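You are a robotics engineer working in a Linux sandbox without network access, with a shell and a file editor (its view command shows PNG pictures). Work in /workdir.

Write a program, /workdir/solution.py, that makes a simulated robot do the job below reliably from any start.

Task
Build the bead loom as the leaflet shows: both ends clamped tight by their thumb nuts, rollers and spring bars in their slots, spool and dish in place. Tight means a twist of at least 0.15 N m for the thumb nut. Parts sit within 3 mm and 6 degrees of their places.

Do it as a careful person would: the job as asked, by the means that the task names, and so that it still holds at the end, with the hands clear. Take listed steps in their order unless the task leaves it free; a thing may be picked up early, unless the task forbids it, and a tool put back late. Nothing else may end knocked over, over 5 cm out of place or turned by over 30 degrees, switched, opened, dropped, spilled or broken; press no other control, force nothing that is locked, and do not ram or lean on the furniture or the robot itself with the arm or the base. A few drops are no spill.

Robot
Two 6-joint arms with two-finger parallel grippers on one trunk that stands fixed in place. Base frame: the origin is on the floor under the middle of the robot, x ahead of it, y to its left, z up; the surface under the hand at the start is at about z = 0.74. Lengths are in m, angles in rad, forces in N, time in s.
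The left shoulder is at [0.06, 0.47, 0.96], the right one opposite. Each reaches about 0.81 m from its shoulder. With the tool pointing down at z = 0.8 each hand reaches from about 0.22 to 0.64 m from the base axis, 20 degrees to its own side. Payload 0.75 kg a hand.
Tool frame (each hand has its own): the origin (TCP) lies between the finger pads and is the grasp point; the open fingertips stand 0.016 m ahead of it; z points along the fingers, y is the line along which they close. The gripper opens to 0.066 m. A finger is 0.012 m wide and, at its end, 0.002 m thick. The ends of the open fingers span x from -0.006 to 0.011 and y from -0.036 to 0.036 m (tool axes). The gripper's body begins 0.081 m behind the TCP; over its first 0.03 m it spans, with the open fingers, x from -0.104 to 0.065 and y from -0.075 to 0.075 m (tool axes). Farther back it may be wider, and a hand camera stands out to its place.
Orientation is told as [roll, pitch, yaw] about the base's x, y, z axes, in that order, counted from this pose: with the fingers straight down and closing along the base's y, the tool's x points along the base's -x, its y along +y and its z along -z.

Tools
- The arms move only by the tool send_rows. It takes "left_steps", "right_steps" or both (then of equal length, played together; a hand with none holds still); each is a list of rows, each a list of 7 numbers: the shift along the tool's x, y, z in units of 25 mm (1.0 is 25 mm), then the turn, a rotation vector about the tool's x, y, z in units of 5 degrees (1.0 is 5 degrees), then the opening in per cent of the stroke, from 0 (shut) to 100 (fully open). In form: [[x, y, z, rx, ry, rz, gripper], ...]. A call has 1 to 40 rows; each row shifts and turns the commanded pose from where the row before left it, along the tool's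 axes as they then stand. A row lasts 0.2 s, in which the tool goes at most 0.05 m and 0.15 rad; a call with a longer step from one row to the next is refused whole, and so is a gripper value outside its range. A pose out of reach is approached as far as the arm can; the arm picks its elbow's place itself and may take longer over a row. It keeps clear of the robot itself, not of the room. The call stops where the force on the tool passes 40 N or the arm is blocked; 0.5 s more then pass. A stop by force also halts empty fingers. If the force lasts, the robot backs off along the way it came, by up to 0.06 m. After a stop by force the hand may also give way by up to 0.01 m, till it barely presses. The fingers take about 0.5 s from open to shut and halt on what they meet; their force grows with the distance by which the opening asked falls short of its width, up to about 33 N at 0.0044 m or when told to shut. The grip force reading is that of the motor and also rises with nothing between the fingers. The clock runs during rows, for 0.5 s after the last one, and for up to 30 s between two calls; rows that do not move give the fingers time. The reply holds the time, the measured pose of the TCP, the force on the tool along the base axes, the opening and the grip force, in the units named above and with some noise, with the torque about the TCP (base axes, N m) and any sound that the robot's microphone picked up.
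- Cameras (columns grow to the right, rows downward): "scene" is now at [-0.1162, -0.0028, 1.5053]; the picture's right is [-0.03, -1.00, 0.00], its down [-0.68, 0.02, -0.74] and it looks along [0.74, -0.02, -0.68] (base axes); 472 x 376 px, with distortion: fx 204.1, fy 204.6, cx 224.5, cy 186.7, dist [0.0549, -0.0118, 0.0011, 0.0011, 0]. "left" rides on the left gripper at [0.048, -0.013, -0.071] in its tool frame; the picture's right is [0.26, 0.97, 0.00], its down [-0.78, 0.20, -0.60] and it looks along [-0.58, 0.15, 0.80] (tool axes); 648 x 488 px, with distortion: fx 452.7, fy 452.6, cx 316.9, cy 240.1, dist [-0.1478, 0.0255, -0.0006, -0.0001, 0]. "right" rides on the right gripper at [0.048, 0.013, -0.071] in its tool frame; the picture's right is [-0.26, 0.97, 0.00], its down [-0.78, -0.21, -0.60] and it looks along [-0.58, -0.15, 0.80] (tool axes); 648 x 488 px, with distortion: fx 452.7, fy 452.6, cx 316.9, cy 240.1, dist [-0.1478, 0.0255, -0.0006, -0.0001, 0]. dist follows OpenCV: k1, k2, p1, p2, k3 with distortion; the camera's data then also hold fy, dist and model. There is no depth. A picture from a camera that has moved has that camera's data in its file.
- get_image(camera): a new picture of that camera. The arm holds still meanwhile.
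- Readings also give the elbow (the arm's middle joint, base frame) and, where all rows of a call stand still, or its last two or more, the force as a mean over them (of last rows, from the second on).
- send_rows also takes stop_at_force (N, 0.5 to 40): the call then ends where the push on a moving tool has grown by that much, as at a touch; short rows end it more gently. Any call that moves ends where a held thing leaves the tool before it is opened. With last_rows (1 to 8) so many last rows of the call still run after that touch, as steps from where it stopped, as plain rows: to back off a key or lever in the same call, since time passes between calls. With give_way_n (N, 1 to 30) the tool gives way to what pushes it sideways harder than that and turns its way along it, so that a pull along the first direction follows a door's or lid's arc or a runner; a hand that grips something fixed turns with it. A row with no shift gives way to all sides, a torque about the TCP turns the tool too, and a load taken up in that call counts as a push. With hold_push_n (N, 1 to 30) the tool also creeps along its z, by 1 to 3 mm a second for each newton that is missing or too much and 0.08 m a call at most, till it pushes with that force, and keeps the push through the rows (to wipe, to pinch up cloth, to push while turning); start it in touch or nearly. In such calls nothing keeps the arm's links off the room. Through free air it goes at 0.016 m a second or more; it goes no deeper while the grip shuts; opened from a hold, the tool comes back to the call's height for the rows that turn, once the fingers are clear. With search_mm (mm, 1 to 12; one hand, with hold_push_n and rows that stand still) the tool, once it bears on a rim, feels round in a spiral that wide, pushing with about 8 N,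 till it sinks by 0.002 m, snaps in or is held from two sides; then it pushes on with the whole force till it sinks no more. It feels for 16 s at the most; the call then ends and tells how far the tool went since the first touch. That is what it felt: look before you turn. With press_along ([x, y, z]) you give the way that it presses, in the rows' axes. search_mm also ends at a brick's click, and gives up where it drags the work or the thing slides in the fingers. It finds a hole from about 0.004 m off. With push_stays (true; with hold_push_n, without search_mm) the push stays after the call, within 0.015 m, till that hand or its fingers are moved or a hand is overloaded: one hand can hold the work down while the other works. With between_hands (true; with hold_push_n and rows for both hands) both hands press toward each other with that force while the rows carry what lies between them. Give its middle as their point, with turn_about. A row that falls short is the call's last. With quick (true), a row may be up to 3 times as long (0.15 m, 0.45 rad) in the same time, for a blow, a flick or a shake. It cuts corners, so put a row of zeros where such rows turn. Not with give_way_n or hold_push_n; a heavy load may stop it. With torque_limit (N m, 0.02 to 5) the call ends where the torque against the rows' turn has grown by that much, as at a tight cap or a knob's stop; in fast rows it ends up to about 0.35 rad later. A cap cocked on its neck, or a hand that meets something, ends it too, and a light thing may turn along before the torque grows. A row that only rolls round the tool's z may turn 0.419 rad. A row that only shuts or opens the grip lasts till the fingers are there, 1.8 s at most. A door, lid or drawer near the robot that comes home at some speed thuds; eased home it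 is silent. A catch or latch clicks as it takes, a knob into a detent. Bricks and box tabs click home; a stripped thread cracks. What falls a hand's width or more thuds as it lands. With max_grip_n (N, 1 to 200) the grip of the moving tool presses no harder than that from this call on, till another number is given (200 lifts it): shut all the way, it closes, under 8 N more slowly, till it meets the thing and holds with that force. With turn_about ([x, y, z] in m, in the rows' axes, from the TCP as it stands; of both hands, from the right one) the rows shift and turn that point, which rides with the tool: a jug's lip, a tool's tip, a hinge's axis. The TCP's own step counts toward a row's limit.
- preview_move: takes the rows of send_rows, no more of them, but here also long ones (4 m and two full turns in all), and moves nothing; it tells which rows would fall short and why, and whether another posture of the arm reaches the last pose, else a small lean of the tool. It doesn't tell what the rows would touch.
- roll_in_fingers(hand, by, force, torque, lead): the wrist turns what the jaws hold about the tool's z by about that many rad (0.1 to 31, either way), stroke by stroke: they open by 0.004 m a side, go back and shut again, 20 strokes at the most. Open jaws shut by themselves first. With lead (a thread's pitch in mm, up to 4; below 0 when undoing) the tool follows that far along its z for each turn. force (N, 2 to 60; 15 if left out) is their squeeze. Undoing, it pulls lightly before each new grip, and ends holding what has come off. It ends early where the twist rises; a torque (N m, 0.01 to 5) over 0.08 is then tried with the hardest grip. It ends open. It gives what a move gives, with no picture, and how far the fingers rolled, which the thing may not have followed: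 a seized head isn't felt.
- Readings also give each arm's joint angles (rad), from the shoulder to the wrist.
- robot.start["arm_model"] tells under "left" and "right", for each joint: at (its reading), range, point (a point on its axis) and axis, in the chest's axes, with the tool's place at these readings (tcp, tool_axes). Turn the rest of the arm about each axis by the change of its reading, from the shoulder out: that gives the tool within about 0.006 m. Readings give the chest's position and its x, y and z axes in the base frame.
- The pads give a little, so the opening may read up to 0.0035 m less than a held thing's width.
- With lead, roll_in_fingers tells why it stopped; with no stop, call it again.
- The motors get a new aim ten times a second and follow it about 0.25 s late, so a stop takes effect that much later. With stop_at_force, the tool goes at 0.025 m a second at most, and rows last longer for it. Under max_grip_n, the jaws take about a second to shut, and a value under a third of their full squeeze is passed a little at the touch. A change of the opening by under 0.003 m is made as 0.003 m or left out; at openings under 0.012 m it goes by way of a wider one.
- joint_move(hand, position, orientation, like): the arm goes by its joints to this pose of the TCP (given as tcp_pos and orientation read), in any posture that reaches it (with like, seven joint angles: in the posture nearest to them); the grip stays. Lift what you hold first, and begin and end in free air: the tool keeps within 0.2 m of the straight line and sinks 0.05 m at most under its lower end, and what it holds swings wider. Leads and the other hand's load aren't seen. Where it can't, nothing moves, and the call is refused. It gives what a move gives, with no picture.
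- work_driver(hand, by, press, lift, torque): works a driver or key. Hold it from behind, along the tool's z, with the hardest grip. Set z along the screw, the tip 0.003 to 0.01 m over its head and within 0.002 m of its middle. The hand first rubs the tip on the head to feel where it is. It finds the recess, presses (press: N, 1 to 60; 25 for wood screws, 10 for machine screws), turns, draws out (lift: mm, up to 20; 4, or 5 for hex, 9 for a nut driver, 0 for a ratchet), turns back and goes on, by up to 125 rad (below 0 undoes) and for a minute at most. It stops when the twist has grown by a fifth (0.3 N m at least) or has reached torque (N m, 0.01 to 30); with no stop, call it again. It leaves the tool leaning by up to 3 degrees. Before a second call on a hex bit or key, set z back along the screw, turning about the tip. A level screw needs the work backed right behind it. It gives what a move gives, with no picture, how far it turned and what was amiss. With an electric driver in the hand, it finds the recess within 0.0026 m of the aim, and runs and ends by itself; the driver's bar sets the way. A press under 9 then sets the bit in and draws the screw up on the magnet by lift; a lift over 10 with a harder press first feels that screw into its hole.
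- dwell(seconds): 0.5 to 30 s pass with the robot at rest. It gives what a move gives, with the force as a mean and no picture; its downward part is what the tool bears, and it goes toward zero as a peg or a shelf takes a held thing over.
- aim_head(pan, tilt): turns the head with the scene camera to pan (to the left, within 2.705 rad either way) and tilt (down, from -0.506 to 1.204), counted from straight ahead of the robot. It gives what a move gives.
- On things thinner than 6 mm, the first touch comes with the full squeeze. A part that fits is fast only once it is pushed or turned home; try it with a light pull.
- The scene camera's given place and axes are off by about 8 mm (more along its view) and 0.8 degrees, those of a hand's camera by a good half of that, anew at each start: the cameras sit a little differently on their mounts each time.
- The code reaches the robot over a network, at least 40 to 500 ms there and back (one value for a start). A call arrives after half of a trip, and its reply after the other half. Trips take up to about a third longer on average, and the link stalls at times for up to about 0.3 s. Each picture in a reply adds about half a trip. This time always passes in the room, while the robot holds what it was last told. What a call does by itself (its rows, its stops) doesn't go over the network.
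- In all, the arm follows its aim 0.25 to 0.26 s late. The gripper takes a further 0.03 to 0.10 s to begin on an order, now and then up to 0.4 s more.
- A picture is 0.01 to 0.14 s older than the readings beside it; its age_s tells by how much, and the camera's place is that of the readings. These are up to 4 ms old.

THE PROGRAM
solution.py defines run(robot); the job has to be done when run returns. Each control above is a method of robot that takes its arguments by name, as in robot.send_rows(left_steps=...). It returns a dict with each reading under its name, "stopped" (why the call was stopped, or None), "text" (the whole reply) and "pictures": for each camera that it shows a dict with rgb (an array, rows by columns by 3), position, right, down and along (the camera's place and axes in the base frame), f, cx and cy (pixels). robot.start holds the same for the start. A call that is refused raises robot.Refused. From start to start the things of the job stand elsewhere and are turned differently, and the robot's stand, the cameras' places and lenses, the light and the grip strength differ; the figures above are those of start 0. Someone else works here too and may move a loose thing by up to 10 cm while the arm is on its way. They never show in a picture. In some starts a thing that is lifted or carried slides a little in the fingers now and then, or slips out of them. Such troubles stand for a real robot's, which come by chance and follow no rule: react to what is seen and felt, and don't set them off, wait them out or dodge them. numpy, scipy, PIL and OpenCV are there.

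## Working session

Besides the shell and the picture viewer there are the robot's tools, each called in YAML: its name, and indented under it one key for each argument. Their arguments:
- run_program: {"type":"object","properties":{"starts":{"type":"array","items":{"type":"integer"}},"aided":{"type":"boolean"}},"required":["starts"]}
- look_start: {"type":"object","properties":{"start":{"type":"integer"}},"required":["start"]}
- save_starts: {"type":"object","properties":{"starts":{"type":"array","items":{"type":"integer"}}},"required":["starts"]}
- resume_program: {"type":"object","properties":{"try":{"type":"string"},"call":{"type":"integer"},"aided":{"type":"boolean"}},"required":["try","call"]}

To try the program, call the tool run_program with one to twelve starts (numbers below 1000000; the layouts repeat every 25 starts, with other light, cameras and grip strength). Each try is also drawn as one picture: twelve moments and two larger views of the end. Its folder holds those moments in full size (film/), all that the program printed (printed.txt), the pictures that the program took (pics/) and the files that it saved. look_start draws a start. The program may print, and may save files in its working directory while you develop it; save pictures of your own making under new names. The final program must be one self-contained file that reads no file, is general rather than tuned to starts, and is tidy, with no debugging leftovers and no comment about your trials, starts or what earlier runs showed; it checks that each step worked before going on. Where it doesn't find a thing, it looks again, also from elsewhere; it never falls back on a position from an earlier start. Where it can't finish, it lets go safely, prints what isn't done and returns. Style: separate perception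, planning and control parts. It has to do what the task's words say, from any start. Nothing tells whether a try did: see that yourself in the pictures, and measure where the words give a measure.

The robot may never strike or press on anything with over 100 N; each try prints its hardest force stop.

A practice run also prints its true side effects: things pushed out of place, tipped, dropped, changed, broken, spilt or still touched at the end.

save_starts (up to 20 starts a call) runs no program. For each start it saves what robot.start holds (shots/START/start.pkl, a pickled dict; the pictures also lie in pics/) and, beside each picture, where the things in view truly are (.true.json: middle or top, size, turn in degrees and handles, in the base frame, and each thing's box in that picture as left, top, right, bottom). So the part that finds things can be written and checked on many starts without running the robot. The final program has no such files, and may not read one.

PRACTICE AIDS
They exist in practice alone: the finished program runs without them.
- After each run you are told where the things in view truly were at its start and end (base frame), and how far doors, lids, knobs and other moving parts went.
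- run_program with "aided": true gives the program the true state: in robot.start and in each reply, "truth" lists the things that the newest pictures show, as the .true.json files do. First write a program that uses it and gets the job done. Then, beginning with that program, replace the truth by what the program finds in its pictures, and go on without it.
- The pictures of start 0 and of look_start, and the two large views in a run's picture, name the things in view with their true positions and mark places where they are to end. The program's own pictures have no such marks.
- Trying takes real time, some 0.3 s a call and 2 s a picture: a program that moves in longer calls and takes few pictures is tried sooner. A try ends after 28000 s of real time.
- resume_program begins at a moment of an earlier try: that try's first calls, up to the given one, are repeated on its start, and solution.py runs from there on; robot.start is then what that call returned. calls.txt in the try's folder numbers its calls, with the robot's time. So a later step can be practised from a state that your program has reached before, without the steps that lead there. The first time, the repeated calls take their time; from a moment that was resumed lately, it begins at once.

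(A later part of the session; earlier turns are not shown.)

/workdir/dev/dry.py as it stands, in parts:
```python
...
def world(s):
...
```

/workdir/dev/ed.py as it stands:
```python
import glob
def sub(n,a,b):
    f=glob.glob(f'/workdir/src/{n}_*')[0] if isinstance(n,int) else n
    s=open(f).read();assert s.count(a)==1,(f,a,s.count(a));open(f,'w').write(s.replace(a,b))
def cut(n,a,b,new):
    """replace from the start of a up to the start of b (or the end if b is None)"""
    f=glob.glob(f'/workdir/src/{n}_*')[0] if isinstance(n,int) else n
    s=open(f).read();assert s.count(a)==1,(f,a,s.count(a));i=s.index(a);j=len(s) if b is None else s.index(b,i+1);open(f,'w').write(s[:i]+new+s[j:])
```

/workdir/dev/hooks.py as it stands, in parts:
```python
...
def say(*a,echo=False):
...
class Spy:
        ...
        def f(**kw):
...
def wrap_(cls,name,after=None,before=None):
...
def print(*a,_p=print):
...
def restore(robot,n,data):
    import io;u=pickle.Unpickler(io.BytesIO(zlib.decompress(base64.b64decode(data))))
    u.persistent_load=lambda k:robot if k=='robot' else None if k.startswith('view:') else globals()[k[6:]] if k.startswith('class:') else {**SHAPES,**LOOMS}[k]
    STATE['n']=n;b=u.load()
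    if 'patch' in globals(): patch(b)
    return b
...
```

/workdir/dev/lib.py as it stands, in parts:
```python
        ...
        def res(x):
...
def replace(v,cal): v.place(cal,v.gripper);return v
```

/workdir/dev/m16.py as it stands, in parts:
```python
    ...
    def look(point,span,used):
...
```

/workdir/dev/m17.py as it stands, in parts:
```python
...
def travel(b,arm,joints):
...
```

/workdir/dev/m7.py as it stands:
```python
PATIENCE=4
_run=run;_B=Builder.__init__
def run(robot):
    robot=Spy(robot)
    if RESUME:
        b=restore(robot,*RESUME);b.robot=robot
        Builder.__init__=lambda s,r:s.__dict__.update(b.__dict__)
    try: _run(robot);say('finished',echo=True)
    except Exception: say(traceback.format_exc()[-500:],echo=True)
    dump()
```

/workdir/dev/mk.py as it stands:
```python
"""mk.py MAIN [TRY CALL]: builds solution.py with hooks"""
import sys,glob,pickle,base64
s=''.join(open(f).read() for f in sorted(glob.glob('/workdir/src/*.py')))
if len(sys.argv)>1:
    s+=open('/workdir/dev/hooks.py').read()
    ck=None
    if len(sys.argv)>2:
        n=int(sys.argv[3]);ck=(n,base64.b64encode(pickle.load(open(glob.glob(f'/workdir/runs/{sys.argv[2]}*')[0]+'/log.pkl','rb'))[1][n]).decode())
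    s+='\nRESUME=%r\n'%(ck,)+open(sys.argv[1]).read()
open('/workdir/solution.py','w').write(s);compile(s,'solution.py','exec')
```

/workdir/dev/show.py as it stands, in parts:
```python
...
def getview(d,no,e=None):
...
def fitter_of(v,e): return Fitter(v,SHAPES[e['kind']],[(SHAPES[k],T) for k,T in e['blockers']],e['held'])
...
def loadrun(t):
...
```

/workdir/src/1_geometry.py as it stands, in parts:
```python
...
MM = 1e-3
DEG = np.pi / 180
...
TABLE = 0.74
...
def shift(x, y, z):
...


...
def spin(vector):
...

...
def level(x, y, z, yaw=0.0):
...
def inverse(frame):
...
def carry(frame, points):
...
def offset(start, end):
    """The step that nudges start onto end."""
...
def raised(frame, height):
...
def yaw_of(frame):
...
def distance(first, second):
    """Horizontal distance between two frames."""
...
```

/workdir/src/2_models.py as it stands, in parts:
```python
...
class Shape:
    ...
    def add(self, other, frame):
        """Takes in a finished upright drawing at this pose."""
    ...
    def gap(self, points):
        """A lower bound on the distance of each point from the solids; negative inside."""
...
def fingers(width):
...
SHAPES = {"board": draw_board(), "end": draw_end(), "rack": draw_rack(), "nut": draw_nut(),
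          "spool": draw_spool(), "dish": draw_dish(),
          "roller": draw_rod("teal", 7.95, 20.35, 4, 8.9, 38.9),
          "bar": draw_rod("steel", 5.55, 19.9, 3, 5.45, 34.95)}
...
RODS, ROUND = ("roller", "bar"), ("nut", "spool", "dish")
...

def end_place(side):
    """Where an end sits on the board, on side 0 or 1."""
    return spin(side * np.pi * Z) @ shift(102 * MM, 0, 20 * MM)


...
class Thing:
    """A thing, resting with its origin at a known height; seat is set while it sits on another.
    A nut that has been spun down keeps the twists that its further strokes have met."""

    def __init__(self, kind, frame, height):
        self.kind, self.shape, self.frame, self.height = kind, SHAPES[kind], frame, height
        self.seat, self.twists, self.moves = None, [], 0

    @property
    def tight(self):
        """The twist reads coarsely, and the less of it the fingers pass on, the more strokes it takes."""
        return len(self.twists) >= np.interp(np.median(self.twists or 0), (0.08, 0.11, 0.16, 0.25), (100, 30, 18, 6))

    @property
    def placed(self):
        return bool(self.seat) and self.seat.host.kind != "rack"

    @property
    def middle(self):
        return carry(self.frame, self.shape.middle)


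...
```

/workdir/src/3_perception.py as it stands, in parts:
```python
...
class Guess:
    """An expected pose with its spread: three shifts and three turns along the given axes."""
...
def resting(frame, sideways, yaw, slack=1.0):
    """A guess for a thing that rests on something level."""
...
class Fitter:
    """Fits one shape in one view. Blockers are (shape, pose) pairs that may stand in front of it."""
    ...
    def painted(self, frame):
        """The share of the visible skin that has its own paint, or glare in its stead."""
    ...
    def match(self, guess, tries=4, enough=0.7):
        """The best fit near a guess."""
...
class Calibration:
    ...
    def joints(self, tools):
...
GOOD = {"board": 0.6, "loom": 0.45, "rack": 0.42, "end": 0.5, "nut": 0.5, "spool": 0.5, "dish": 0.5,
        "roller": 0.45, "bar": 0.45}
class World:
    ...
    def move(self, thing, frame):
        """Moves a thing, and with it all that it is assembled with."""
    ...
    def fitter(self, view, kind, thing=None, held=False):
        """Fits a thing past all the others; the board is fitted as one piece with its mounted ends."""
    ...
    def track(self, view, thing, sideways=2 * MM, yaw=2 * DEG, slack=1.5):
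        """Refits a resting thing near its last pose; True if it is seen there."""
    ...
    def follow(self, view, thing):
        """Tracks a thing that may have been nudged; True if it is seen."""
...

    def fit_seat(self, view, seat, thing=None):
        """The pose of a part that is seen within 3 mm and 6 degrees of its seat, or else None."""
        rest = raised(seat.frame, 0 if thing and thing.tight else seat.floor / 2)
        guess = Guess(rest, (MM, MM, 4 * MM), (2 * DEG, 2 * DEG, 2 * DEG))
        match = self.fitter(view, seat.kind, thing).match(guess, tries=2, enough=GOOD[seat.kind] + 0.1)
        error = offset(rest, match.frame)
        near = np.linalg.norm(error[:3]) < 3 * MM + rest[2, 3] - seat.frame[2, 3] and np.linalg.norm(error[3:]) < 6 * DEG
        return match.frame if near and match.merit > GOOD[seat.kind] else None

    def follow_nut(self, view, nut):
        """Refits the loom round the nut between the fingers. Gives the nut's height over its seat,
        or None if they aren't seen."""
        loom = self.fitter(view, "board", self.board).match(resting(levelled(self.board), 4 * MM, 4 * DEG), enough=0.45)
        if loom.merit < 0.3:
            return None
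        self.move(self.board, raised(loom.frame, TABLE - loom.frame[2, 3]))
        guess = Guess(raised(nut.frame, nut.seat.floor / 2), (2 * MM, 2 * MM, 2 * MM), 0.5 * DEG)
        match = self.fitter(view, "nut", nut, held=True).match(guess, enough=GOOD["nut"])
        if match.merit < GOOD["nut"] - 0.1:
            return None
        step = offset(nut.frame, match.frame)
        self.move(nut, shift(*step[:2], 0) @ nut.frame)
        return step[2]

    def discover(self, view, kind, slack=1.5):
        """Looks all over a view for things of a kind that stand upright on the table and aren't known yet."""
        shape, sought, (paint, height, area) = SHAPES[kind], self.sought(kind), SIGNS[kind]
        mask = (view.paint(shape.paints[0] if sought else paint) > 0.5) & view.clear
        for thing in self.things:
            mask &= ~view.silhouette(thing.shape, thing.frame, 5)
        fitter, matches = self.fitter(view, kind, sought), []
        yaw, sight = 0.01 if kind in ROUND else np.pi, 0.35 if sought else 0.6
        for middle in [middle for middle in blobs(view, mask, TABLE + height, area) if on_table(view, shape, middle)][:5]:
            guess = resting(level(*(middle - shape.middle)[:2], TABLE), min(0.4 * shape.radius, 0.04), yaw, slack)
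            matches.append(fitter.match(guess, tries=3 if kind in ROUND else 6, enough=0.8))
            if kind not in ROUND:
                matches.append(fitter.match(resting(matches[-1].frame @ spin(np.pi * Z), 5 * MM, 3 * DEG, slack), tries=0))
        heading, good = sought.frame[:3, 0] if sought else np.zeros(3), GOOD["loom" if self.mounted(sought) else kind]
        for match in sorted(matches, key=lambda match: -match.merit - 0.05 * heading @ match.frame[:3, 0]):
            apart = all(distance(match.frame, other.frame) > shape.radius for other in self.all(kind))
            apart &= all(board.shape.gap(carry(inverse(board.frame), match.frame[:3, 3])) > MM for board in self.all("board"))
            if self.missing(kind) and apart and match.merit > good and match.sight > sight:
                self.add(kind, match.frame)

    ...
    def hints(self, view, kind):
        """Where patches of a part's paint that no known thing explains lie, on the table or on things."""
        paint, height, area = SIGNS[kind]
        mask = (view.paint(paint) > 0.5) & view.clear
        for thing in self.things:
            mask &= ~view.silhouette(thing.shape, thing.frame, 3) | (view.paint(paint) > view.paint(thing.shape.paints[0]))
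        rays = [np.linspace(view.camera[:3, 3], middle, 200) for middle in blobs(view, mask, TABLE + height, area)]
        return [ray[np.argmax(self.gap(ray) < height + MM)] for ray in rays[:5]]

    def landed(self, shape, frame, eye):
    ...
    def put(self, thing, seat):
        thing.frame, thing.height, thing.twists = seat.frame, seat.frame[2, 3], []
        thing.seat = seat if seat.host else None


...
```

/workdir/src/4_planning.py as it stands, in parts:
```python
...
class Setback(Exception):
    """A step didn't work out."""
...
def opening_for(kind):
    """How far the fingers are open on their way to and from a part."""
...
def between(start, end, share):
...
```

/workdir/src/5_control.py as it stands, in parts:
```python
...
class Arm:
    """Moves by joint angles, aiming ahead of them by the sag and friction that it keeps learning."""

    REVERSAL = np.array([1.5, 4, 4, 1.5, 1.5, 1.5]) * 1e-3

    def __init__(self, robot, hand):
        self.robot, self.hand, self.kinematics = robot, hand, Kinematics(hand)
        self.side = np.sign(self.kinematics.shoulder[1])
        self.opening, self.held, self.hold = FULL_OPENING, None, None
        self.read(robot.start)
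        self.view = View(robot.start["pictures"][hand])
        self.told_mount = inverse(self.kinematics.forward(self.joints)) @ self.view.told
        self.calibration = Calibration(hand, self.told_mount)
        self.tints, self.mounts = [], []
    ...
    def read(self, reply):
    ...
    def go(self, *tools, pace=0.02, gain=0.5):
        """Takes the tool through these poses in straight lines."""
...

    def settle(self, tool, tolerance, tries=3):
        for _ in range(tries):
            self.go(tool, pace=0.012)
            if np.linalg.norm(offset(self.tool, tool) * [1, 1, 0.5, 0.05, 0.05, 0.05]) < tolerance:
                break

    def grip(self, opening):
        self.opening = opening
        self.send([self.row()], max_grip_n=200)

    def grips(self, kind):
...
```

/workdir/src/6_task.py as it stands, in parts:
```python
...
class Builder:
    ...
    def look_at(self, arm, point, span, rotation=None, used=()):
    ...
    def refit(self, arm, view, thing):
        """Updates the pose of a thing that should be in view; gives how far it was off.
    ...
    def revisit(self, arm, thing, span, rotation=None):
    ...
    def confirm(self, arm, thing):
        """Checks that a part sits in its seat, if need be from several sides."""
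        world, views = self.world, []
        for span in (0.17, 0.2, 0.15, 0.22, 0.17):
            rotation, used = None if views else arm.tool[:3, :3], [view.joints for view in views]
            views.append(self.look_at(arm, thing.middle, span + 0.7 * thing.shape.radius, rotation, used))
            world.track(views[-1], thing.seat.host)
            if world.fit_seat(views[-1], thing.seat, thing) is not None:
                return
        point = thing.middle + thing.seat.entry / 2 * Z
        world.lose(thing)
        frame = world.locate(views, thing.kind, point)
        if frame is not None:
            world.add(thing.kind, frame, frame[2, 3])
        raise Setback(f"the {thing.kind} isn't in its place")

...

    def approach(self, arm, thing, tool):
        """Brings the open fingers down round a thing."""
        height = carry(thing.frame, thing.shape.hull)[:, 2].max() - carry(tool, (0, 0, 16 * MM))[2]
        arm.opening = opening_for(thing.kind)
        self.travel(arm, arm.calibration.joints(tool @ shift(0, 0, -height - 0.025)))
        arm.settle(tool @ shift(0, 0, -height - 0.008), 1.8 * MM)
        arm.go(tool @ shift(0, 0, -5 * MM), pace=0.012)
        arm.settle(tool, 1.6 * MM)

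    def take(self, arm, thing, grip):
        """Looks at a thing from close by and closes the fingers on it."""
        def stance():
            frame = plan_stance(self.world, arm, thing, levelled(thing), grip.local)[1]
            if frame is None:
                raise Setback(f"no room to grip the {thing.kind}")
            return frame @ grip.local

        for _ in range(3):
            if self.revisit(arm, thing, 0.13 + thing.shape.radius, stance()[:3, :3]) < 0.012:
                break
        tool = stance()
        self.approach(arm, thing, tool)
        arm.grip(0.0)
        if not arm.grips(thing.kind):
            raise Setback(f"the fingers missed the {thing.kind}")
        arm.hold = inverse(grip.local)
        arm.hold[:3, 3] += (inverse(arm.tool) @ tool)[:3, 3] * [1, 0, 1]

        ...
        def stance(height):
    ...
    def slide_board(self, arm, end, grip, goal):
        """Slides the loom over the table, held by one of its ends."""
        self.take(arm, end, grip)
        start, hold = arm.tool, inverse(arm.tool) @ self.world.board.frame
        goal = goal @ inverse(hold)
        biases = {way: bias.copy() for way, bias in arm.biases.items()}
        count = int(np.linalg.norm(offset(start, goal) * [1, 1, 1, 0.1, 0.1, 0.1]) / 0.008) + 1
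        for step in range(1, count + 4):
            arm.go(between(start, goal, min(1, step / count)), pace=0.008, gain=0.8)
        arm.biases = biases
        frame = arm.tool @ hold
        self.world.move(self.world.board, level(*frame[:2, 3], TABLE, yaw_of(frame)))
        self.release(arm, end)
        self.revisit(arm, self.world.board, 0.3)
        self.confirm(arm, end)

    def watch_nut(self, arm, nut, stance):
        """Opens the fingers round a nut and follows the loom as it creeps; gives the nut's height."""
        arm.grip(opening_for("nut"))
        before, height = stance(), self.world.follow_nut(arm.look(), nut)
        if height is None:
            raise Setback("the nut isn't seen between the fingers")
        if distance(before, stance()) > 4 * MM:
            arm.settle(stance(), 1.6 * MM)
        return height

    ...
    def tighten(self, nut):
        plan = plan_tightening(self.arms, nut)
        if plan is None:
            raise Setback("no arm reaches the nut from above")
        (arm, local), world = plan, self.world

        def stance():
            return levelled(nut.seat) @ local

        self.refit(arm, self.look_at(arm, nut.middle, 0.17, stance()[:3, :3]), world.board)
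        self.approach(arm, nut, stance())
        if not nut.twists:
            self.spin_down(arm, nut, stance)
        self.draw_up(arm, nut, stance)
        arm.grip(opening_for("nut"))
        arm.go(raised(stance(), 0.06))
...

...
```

View /tmp/m.png

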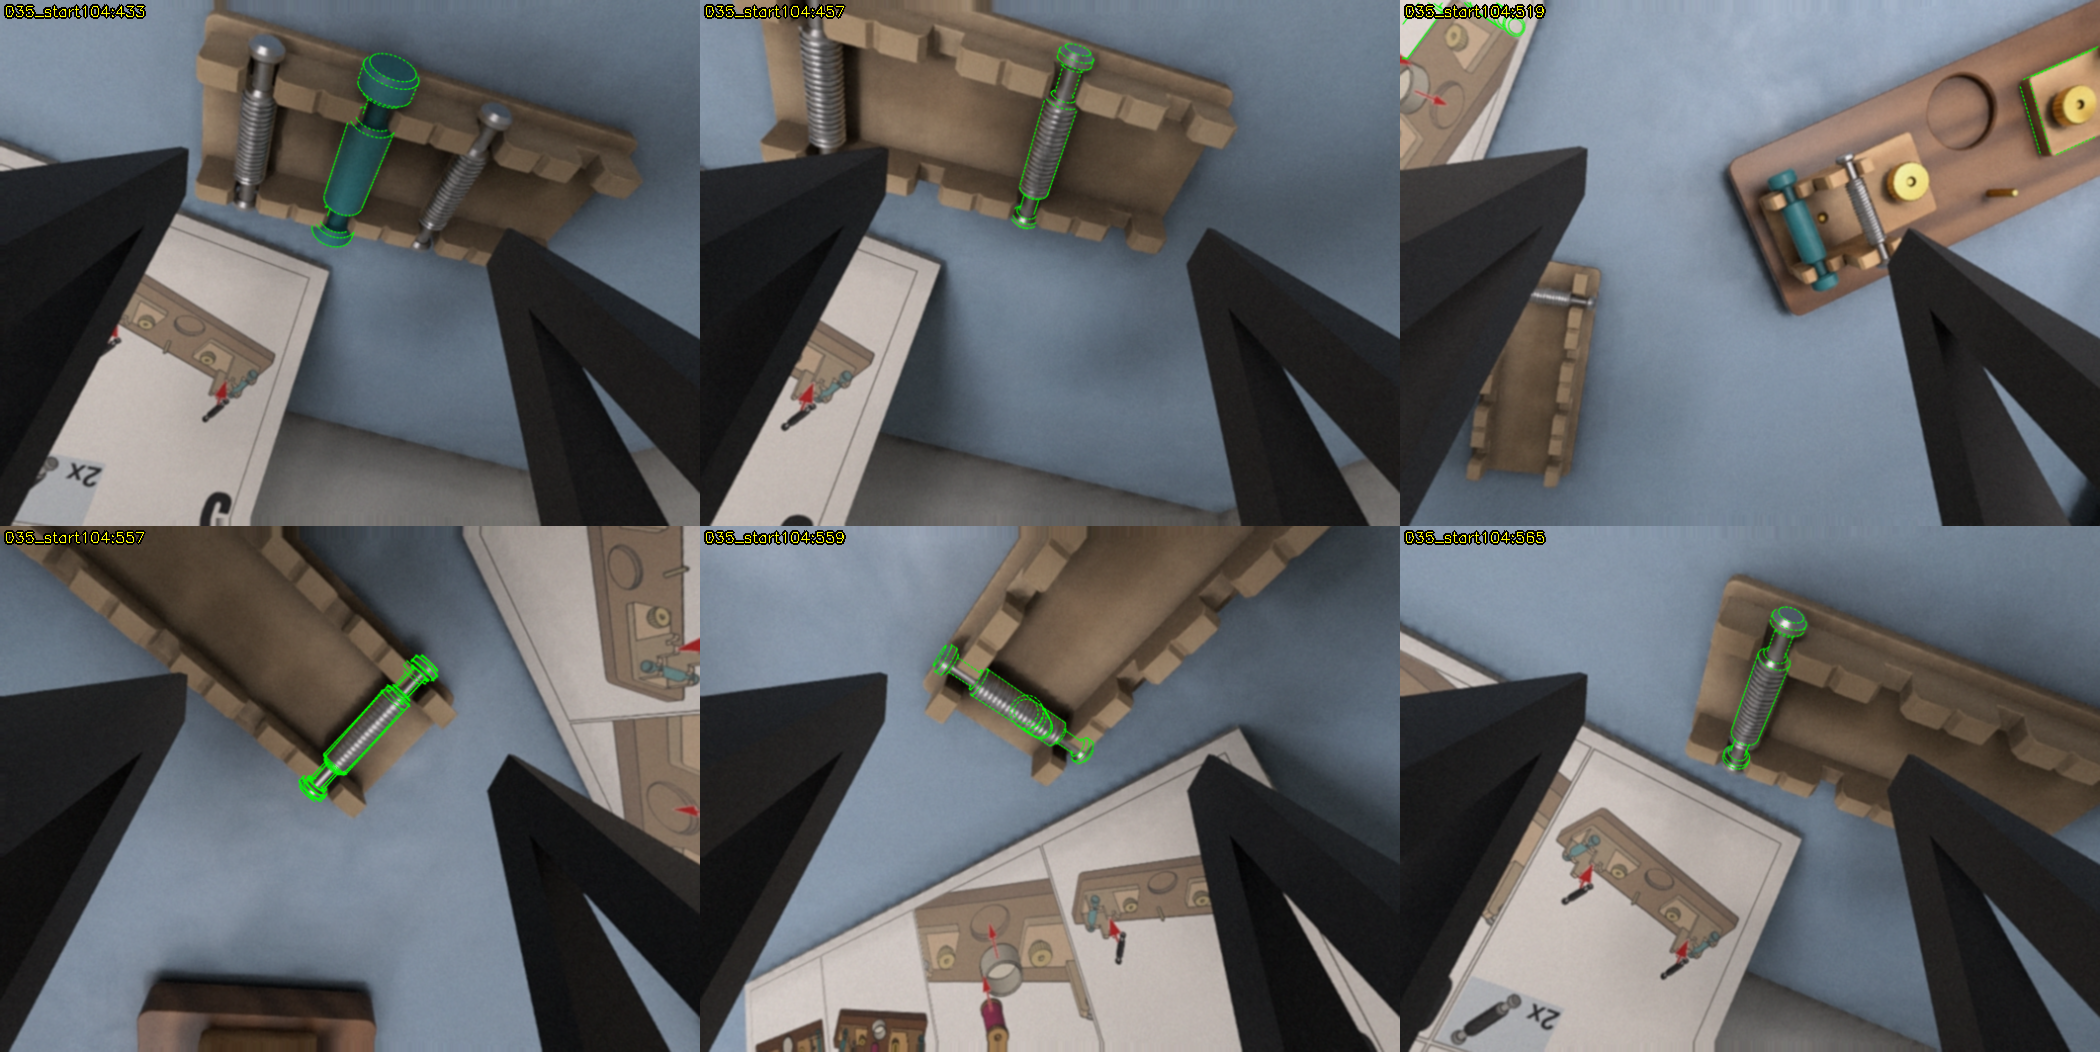

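```bash
cd /workdir/dev; grep " rack " ../runs/035_start104/log.txt | head -20 | cut -c1-120; cat > an33.py <<'E'
from show import *
for d in sorted(glob.glob('/workdir/runs/03[45]_*')):
    t=d.split('/')[-1];_,L=loadrun(t)
    E=[e for e in L if e['tag']=='fit' and e['kind']=='rack']
    # the two studies
    S=[e for e in E if e['merit']>GOOD['rack']]
    out=[]
    seen=set()
    for e in sorted(S,key=lambda e:(e['no'],-e['merit'])):
        if e['no'] in seen: continue
        seen.add(e['no']);v=getview(d,e['no'],e);f=fitter_of(v,e)
        ms=[f.match(resting(e['frame']@shift(k*38*MM,0,0),2*MM,1*DEG,5),tries=0) for k in(-1,1)]
        out.append('%d: %.2f | %.2f %.2f'%(e['no'],e['merit'],ms[0].merit,ms[1].merit))
    print(t,out[:4])
E
python an33.py
```

```text
20 35s   fit 20 rack  m0.53 e0.53 p0.66 s0.72 [ -7.9   40.91   0.17   0.05  -0.59 102.65]
20 35s   fit 20 rack  m0.54 e0.54 p0.63 s0.72 [ 0.12 -0.05  0.01 -0.02 -0.41 -0.1 ]
20 35s   fit 20 rack  m0.64 e0.64 p0.62 s0.65 [ 15.98 -15.75   0.5    0.15  -0.67 103.  ]
20 35s   fit 20 rack  m0.64 e0.65 p0.61 s0.65 [ 0.06  0.25  0.19 -0.2  -0.45 -0.44]
28 50s   fit 28 rack  m0.55 e0.60 p0.55 s0.80 [-0.59  0.06  0.95 -0.05 -0.31 -0.02]
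30 59s   fit 30 rack  m0.62 e0.62 p0.63 s0.70 [-0.35  0.03  0.53  0.03 -0.16  0.03]
034_start100 ['18: 0.73 | 0.45 0.55', '28: 0.78 | 0.53 0.41', '30: 0.78 | 0.76 0.52']
034_start101 ['19: 0.71 | 0.43 0.53', '29: 0.79 | 0.50 0.73', '31: 0.84 | 0.77 0.55']
034_start102 ['18: 0.73 | 0.44 0.55', '28: 0.87 | 0.67 0.66', '30: 0.75 | 0.50 0.67']
034_start103 ['18: 0.70 | 0.39 0.45', '28: 0.88 | 0.82 0.60', '30: 0.83 | 0.53 0.76']
034_start105 ['18: 0.76 | 0.50 0.33', '20: 0.72 | 0.44 0.41', '28: 0.82 | 0.50 0.56', '30: 0.73 | 0.50 0.60']
034_start106 ['18: 0.76 | 0.34 0.46', '20: 0.71 | 0.39 0.38', '28: 0.81 | 0.76 0.54', '30: 0.84 | 0.76 0.55']
034_start108 ['18: 0.72 | 0.42 0.54', '28: 0.85 | 0.78 0.55', '30: 0.85 | 0.82 0.54']
034_start119 ['18: 0.70 | 0.46 0.53', '28: 0.86 | 0.50 0.79', '30: 0.78 | 0.69 0.62']
034_start120 ['18: 0.62 | 0.28 0.24', '20: 0.60 | 0.51 0.36', '28: 0.73 | 0.57 0.63', '30: 0.63 | 0.55 0.46']
034_start121 ['18: 0.71 | 0.45 0.43', '28: 0.79 | 0.54 0.62', '31: 0.81 | 0.62 0.61']
034_start122 ['20: 0.71 | 0.37 0.35', '22: 0.71 | 0.40 0.38', '30: 0.85 | 0.47 0.80', '32: 0.85 | 0.51 0.82']
034_start123 ['20: 0.45 | 0.29 0.58', '28: 0.47 | 0.33 0.54', '30: 0.50 | 0.34 0.55']
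035_start104 ['20: 0.64 | 0.59 0.70', '28: 0.55 | 0.29 0.86', '30: 0.62 | 0.56 0.81']
035_start107 ['18: 0.74 | 0.63 0.41', '28: 0.77 | 0.71 0.51', '30: 0.90 | 0.72 0.67']
035_start109 ['18: 0.73 | 0.58 0.37', '28: 0.81 | 0.65 0.54', '30: 0.85 | 0.80 0.54']
035_start110 ['18: 0.72 | 0.31 0.43', '20: 0.75 | 0.57 0.42', '28: 0.79 | 0.62 0.64', '30: 0.89 | 0.64 0.67']
035_start111 ['19: 0.76 | 0.50 0.62', '29: 0.82 | 0.51 0.77', '31: 0.77 | 0.72 0.56']
035_start112 ['18: 0.66 | 0.30 0.43', '20: 0.68 | 0.39 0.45', '28: 0.80 | 0.51 0.53', '30: 0.72 | 0.58 0.50']
035_start113 ['26: 0.69 | 0.45 0.51', '36: 0.77 | 0.59 0.61', '38: 0.86 | 0.55 0.74']
035_start114 ['18: 0.74 | 0.45 0.54', '28: 0.80 | 0.69 0.42', '30: 0.80 | 0.56 0.55']
035_start115 ['18: 0.72 | 0.44 0.39', '28: 0.87 | 0.55 0.75', '30: 0.77 | 0.61 0.57']
035_start116 ['18: 0.67 | 0.31 0.14', '20: 0.71 | 0.45 0.40', '28: 0.88 | 0.69 0.62', '30: 0.79 | 0.71 0.63']
035_start117 ['18: 0.67 | 0.42 0.55', '28: 0.83 | 0.66 0.65', '30: 0.75 | 0.43 0.65']
035_start128 ['18: 0.71 | 0.40 0.58', '28: 0.86 | 0.80 0.58', '30: 0.72 | 0.67 0.49']
```

```bash
cd /workdir/dev; cat > an34.py <<'E'
from show import *
for d in sorted(glob.glob('/workdir/runs/03[45]_*')):
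    t=d.split('/')[-1];_,L=loadrun(t)
    txt=open(d+'/log.txt').read().split('\n')
    F=[e for e in L if e['tag']=='fit'];res={'nut':[],'end':[]}
    for i,l in enumerate(txt):
        if ' CONFIRM ' in l and l.split()[4][:3] in res:
            kind=l.split()[4][:3]
            for m in txt[i+1:]:
                if 'CHECKPOINT' in m or 'SETBACK' in m: break
                if ' fit ' in m and m.split()[4]==kind:
                    no=int(m.split()[3]);e=[e for e in F if e['no']==no and e['kind']==kind][-1];v=getview(d,no,e)
                    if kind=='nut': f=fitter_of(v,e);T=raised(e['guess'],3*MM)
                    else:
                        if any(k=='nut' and distance(T_,e['guess'])<.045 and T_[2,3]>.76 for k,T_ in e['blockers']): continue
                        f=Fitter(v,SHAPES['nut'],[(SHAPES['end'],e['guess'])]);T=e['guess']@shift(-38*MM,0,15.5*MM)
                    res[kind].append(round(f.painted(T),2))
    print(t,res)
E
python an34.py
```

```text
034_start100 {'nut': [0.81, 0.79], 'end': [0.06, 0.1, 0.1]}
034_start101 {'nut': [0.87, 0.86], 'end': [0.09, 0.11, 0.11, 0.09, 0.14]}
034_start102 {'nut': [0.88, 0.82], 'end': [0.09, 0.09, 0.11, 0.1]}
034_start103 {'nut': [0.89, 0.86], 'end': [0.11, 0.16, 0.08]}
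034_start105 {'nut': [0.89, 0.81], 'end': [0.13, 0.11, 0.17]}
034_start106 {'nut': [0.89, 0.84], 'end': [0.11, 0.1, 0.1, 0.11]}
034_start108 {'nut': [0.81, 0.82], 'end': [0.7, 0.14]}
034_start119 {'nut': [0.82, 0.76], 'end': [0.11, 0.11, 0.09]}
034_start120 {'nut': [0.81, 0.77], 'end': [0.14, 0.15, 0.11]}
034_start121 {'nut': [0.89, 0.75], 'end': [0.13, 0.11, 0.11]}
034_start122 {'nut': [0.86, 0.79], 'end': [0.17, 0.15, 0.14, 0.06]}
034_start123 {'nut': [0.79, 0.76], 'end': [0.07, 0.1, 0.1, 0.11]}
035_start104 {'nut': [0.81, 0.83], 'end': [0.08, 0.05, 0.03, 0.44]}
035_start107 {'nut': [0.85, 0.78], 'end': [0.14, 0.14, 0.17]}
035_start109 {'nut': [0.85, 0.81], 'end': [0.11, 0.07, 0.74, 0.16]}
035_start110 {'nut': [0.89, 0.83], 'end': [0.1, 0.1, 0.1]}
035_start111 {'nut': [0.86, 0.87], 'end': [0.09, 0.15, 0.09]}
035_start112 {'nut': [0.9, 0.84], 'end': [0.13, 0.11, 0.15]}
035_start113 {'nut': [0.84, 0.78], 'end': [0.17, 0.14, 0.1]}
035_start114 {'nut': [0.88, 0.81], 'end': [0.11, 0.14, 0.11, 0.1]}
035_start115 {'nut': [0.89, 0.76], 'end': [0.09, 0.13]}
035_start116 {'nut': [0.87, 0.84], 'end': [0.1, 0.14, 0.09]}
035_start117 {'nut': [0.86, 0.57, 0.56], 'end': [0.13, 0.12, 0.1]}
035_start128 {'nut': [0.87, 0.81], 'end': [0.11, 0.11, 0.09]}
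```

```bash
cd /workdir; cp -r src src_bak_035; cd dev; cat > /tmp/e.py <<'E'
from ed import *
# models
sub(2,'''    A nut that has been spun down keeps the twists that its further strokes have met."""''',
'''    A nut keeps count of the goes at tightening it, and once it is down, the twists that they have met."""''')
sub(2,'''        self.seat, self.twists, self.moves = None, [], 0
''','''        self.seat, self.twists, self.goes, self.moves = None, [], 0, 0
''')
sub(2,'''

def end_place(side):''','''
# The poses that a fit may mistake for the right one.
MIX_UPS = {"board": [spin(np.pi * Z)], "end": [spin(np.pi * Z)], "rack": [shift(x * MM, 0, 0) for x in (-76, -38, 38, 76)]}


def end_place(side):''')
# perception
sub(3,'''            matches.append(fitter.match(guess, tries=3 if kind in ROUND else 6, enough=0.8))
            if kind not in ROUND:
                matches.append(fitter.match(resting(matches[-1].frame @ spin(np.pi * Z), 5 * MM, 3 * DEG, slack), tries=0))
''','''            first = fitter.match(guess, tries=3 if kind in ROUND else 6, enough=0.8)
            matches += [first] + [fitter.match(resting(first.frame @ change, 5 * MM, 3 * DEG, slack), tries=0)
                                  for change in MIX_UPS.get(kind, ())]
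''')
sub(3,'''        """Refits the loom round the nut between the fingers. Gives the nut's height over its seat,
        or None if they aren't seen."""''','''        """Refits the loom round the nut between the fingers. Gives the nut's height over its seat,
        which is endless if it isn't seen to sit straight, or None if the loom isn't seen."""''')
sub(3,'''        if match.merit < GOOD["nut"] - 0.1:
            return None
''','''        if match.merit < GOOD["nut"] - 0.1:
            return np.inf
''')
sub(3,'''        return [ray[np.argmax(self.gap(ray) < height + MM)] for ray in rays[:5]]
''','''        points = [ray[np.argmax(self.gap(ray) < height + MM)] for ray in rays]
        return [point for point in points if self.clutter.gap(point) > 0][:5]
''')
sub(3,'''    def fit_seat(self, view, seat, thing=None):''','''    def unmoved(self, view, thing):
        """Whether a thing still shows where it is known to be, under the open fingers."""
        match = self.fitter(view, thing.kind, thing, held=True).match(Guess(thing.frame, 2 * MM, DEG), tries=1, enough=0.3)
        return match.merit > 0.3 and distance(match.frame, thing.frame) < 5 * MM

    def on_pin(self, views, nut):
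        """Whether most views show brass in a nut's place, be it straight or cocked."""
        frame = raised(nut.seat.frame, nut.seat.floor)
        return np.median([self.fitter(view, "nut", nut).painted(frame) for view in views]) > 0.4

    def fit_seat(self, view, seat, thing=None):''')
sub(3,'''        thing.frame, thing.height, thing.twists = seat.frame, seat.frame[2, 3], []
''','''        thing.frame, thing.height, thing.twists, thing.goes = seat.frame, seat.frame[2, 3], [], 0
''')
# control
cut(5,'''    def settle(self''','''    def grip(self''','''    def miss(self, tool):
        return np.linalg.norm(offset(self.tool, tool) * [1, 1, 0.5, 0.05, 0.05, 0.05])

    def settle(self, tool, tolerance, tries=3):
        for _ in range(tries):
            self.go(tool, pace=0.012)
            if self.miss(tool) < tolerance:
                break

    def descend(self, tool):
        """Goes the last stretch along the fingers in short steps, and feels after each for a touch."""
        depth = distance_along(self.tool, tool)
        for rest in [*np.linspace(depth, 5 * MM, int(depth / 0.016) + 2)[1:], 0, 0, 0]:
            self.go(tool @ shift(0, 0, -rest), pace=0.012)
            if self.reply[f"{self.hand}_ft_force"][2] > self.TOUCH or not rest and self.miss(tool) < 1.6 * MM:
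                break
        if self.tool[2, 3] > tool[2, 3] + 6 * MM:
            raise Setback("the fingers came down on something")

'''.replace('distance_along(self.tool, tool)','(inverse(self.tool) @ tool)[2, 3]'))
sub(5,'''    REVERSAL = np.array([1.5, 4, 4, 1.5, 1.5, 1.5]) * 1e-3
''','''    REVERSAL = np.array([1.5, 4, 4, 1.5, 1.5, 1.5]) * 1e-3
    TOUCH = 12.0
''')
# task
sub(6,'''        """Checks that a part sits in its seat, if need be from several sides."""''',
'''        """Checks that a part sits in its seat, if need be from several sides.
        A nut may sit cocked on its pin at first, as turning sets it straight."""''')
sub(6,'''            world.track(views[-1], thing.seat.host)
            if world.fit_seat(views[-1], thing.seat, thing) is not None:
                return
''','''            world.follow(views[-1], thing.seat.host)
            if world.fit_seat(views[-1], thing.seat, thing) is not None:
                return
        if thing.kind == "nut" and thing.goes < 3 and world.on_pin(views, thing):
            return
''')
cut(6,'''    def approach(self''','''    def take(self''','''    def hover(self, arm, thing, tool):
        """Brings the open fingers just over a thing, ready to come down round it."""
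        height = carry(thing.frame, thing.shape.hull)[:, 2].max() - carry(tool, (0, 0, 16 * MM))[2]
        arm.opening = opening_for(thing.kind)
        self.travel(arm, arm.calibration.joints(tool @ shift(0, 0, -height - 0.025)))
        arm.settle(tool @ shift(0, 0, -height - 0.008), 1.8 * MM)

''')
sub(6,'''        for _ in range(3):
            if self.revisit(arm, thing, 0.13 + thing.shape.radius, stance()[:3, :3]) < 0.012:
                break
        tool = stance()
        self.approach(arm, thing, tool)
''','''        for _ in range(3):
            any(self.revisit(arm, thing, 0.13 + thing.shape.radius, stance()[:3, :3]) < 0.012 for _ in range(3))
            tool = stance()
            self.hover(arm, thing, tool)
            if thing.placed or self.world.unmoved(arm.look(), thing):
                break
        arm.descend(tool)
'''.replace('''            any(self.revisit(arm, thing, 0.13 + thing.shape.radius, stance()[:3, :3]) < 0.012 for _ in range(3))
''','''            for _ in range(3):
                if self.revisit(arm, thing, 0.13 + thing.shape.radius, stance()[:3, :3]) < 0.012:
                    break
'''))
sub(6,'''            arm.go(between(start, goal, min(1, step / count)), pace=0.008, gain=0.8)
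        arm.biases = biases
        frame = arm.tool @ hold
        self.world.move(self.world.board, level(*frame[:2, 3], TABLE, yaw_of(frame)))
''','''            arm.go(between(start, goal, min(1, step / count)), pace=0.008, gain=0.8)
            frame = arm.tool @ hold
            self.world.move(self.world.board, level(*frame[:2, 3], TABLE, yaw_of(frame)))
            if not arm.grips("end"):
                raise Setback("the end twists in the fingers")
        arm.biases = biases
''')
sub(6,'''            raise Setback("the nut isn't seen between the fingers")''','''            raise Setback("the loom isn't seen round the fingers")''')
sub(6,'''        self.refit(arm, self.look_at(arm, nut.middle, 0.17, stance()[:3, :3]), world.board)
        self.approach(arm, nut, stance())
''','''        nut.goes += 1
        if nut.goes > 1 and not nut.twists:
            self.confirm(arm, nut)
        self.refit(arm, self.look_at(arm, nut.middle, 0.17, stance()[:3, :3]), world.board)
        self.hover(arm, nut, stance())
        arm.descend(stance())
''')
E
PYTHONPATH=. python /tmp/e.py; cd ..; grep -n "approach" src/*.py dev/hooks.py dev/m17.py; python dev/mk.py dev/m7.py 035_start117 382; cat >> dev/hooks.py <<'E'
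def _unm(w,r,v,t): say('  unmoved',t.kind,r)
wrap_(World,'unmoved',_unm)
E
cat > /tmp/p.py <<'E'
E
sed -i "s/^    if 'patch' in globals(): patch(b)/    for t in b.world.things+sum(b.world.lost,[]): t.__dict__.setdefault('goes',0)\n    if 'patch' in globals(): patch(b)/" dev/hooks.py;  python dev/mk.py dev/m7.py 035_start117 411
```

```text
(no output)
```

resume_program:
  try: "035_start117"
  call: 411

```text
start 117: the program ran to its end; ended at 1757 s after 388 calls; force stops 0; side effects: none; picture: runs/037_start117/film.png
truly, at the start (base frame, m): bead loom board middle [0.48, 0.07, 0.763], turned -2.0 degrees; bead loom end middle [0.32, 0.225, 0.771], turned 39.0 degrees; warp roller middle [0.551, 0.305, 0.756], turned -65.0 degrees; spring bar middle [0.566, 0.271, 0.755], turned -65.0 degrees; bead loom end middle [0.458, -0.12, 0.771], turned 176.0 degrees; warp roller middle [0.582, 0.236, 0.756], turned -65.0 degrees; spring bar middle [0.598, 0.202, 0.755], turned -65.0 degrees; bead dish middle [0.626, -0.334, 0.751], turned -149.0 degrees; warp spool middle [0.502, -0.211, 0.757], turned 1.0 degrees; thumb nut middle [0.566, -0.169, 0.747], turned -97.0 degrees; thumb nut middle [0.452, -0.252, 0.747], turned 134.0 degrees; roller rest middle [0.575, 0.253, 0.752], turned -65.0 degrees
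truly, at the end (base frame, m): bead loom board middle [0.356, 0.119, 0.763], turned -76.0 degrees; bead loom end middle [0.332, 0.218, 0.791], turned 103.0 degrees; warp roller middle [0.323, 0.259, 0.79], turned -77.0 degrees; spring bar middle [0.33, 0.227, 0.816], turned -77.0 degrees; bead loom end middle [0.38, 0.019, 0.791], turned -76.0 degrees; warp roller middle [0.39, -0.021, 0.79], turned -76.0 degrees; spring bar middle [0.382, 0.009, 0.816], turned -76.0 degrees; bead dish middle [0.331, 0.113, 0.764], turned -107.0 degrees; warp spool middle [0.391, 0.127, 0.777], turned -87.0 degrees; thumb nut middle [0.371, 0.056, 0.777], turned -37.0 degrees; thumb nut middle [0.341, 0.181, 0.777], turned 69.0 degrees; roller rest middle [0.57, 0.255, 0.752], turned -64.0 degrees
420 921s SETBACK the fingers slid off the nut
434 947s SETBACK the nut isn't in its place
799 1757s finished
```

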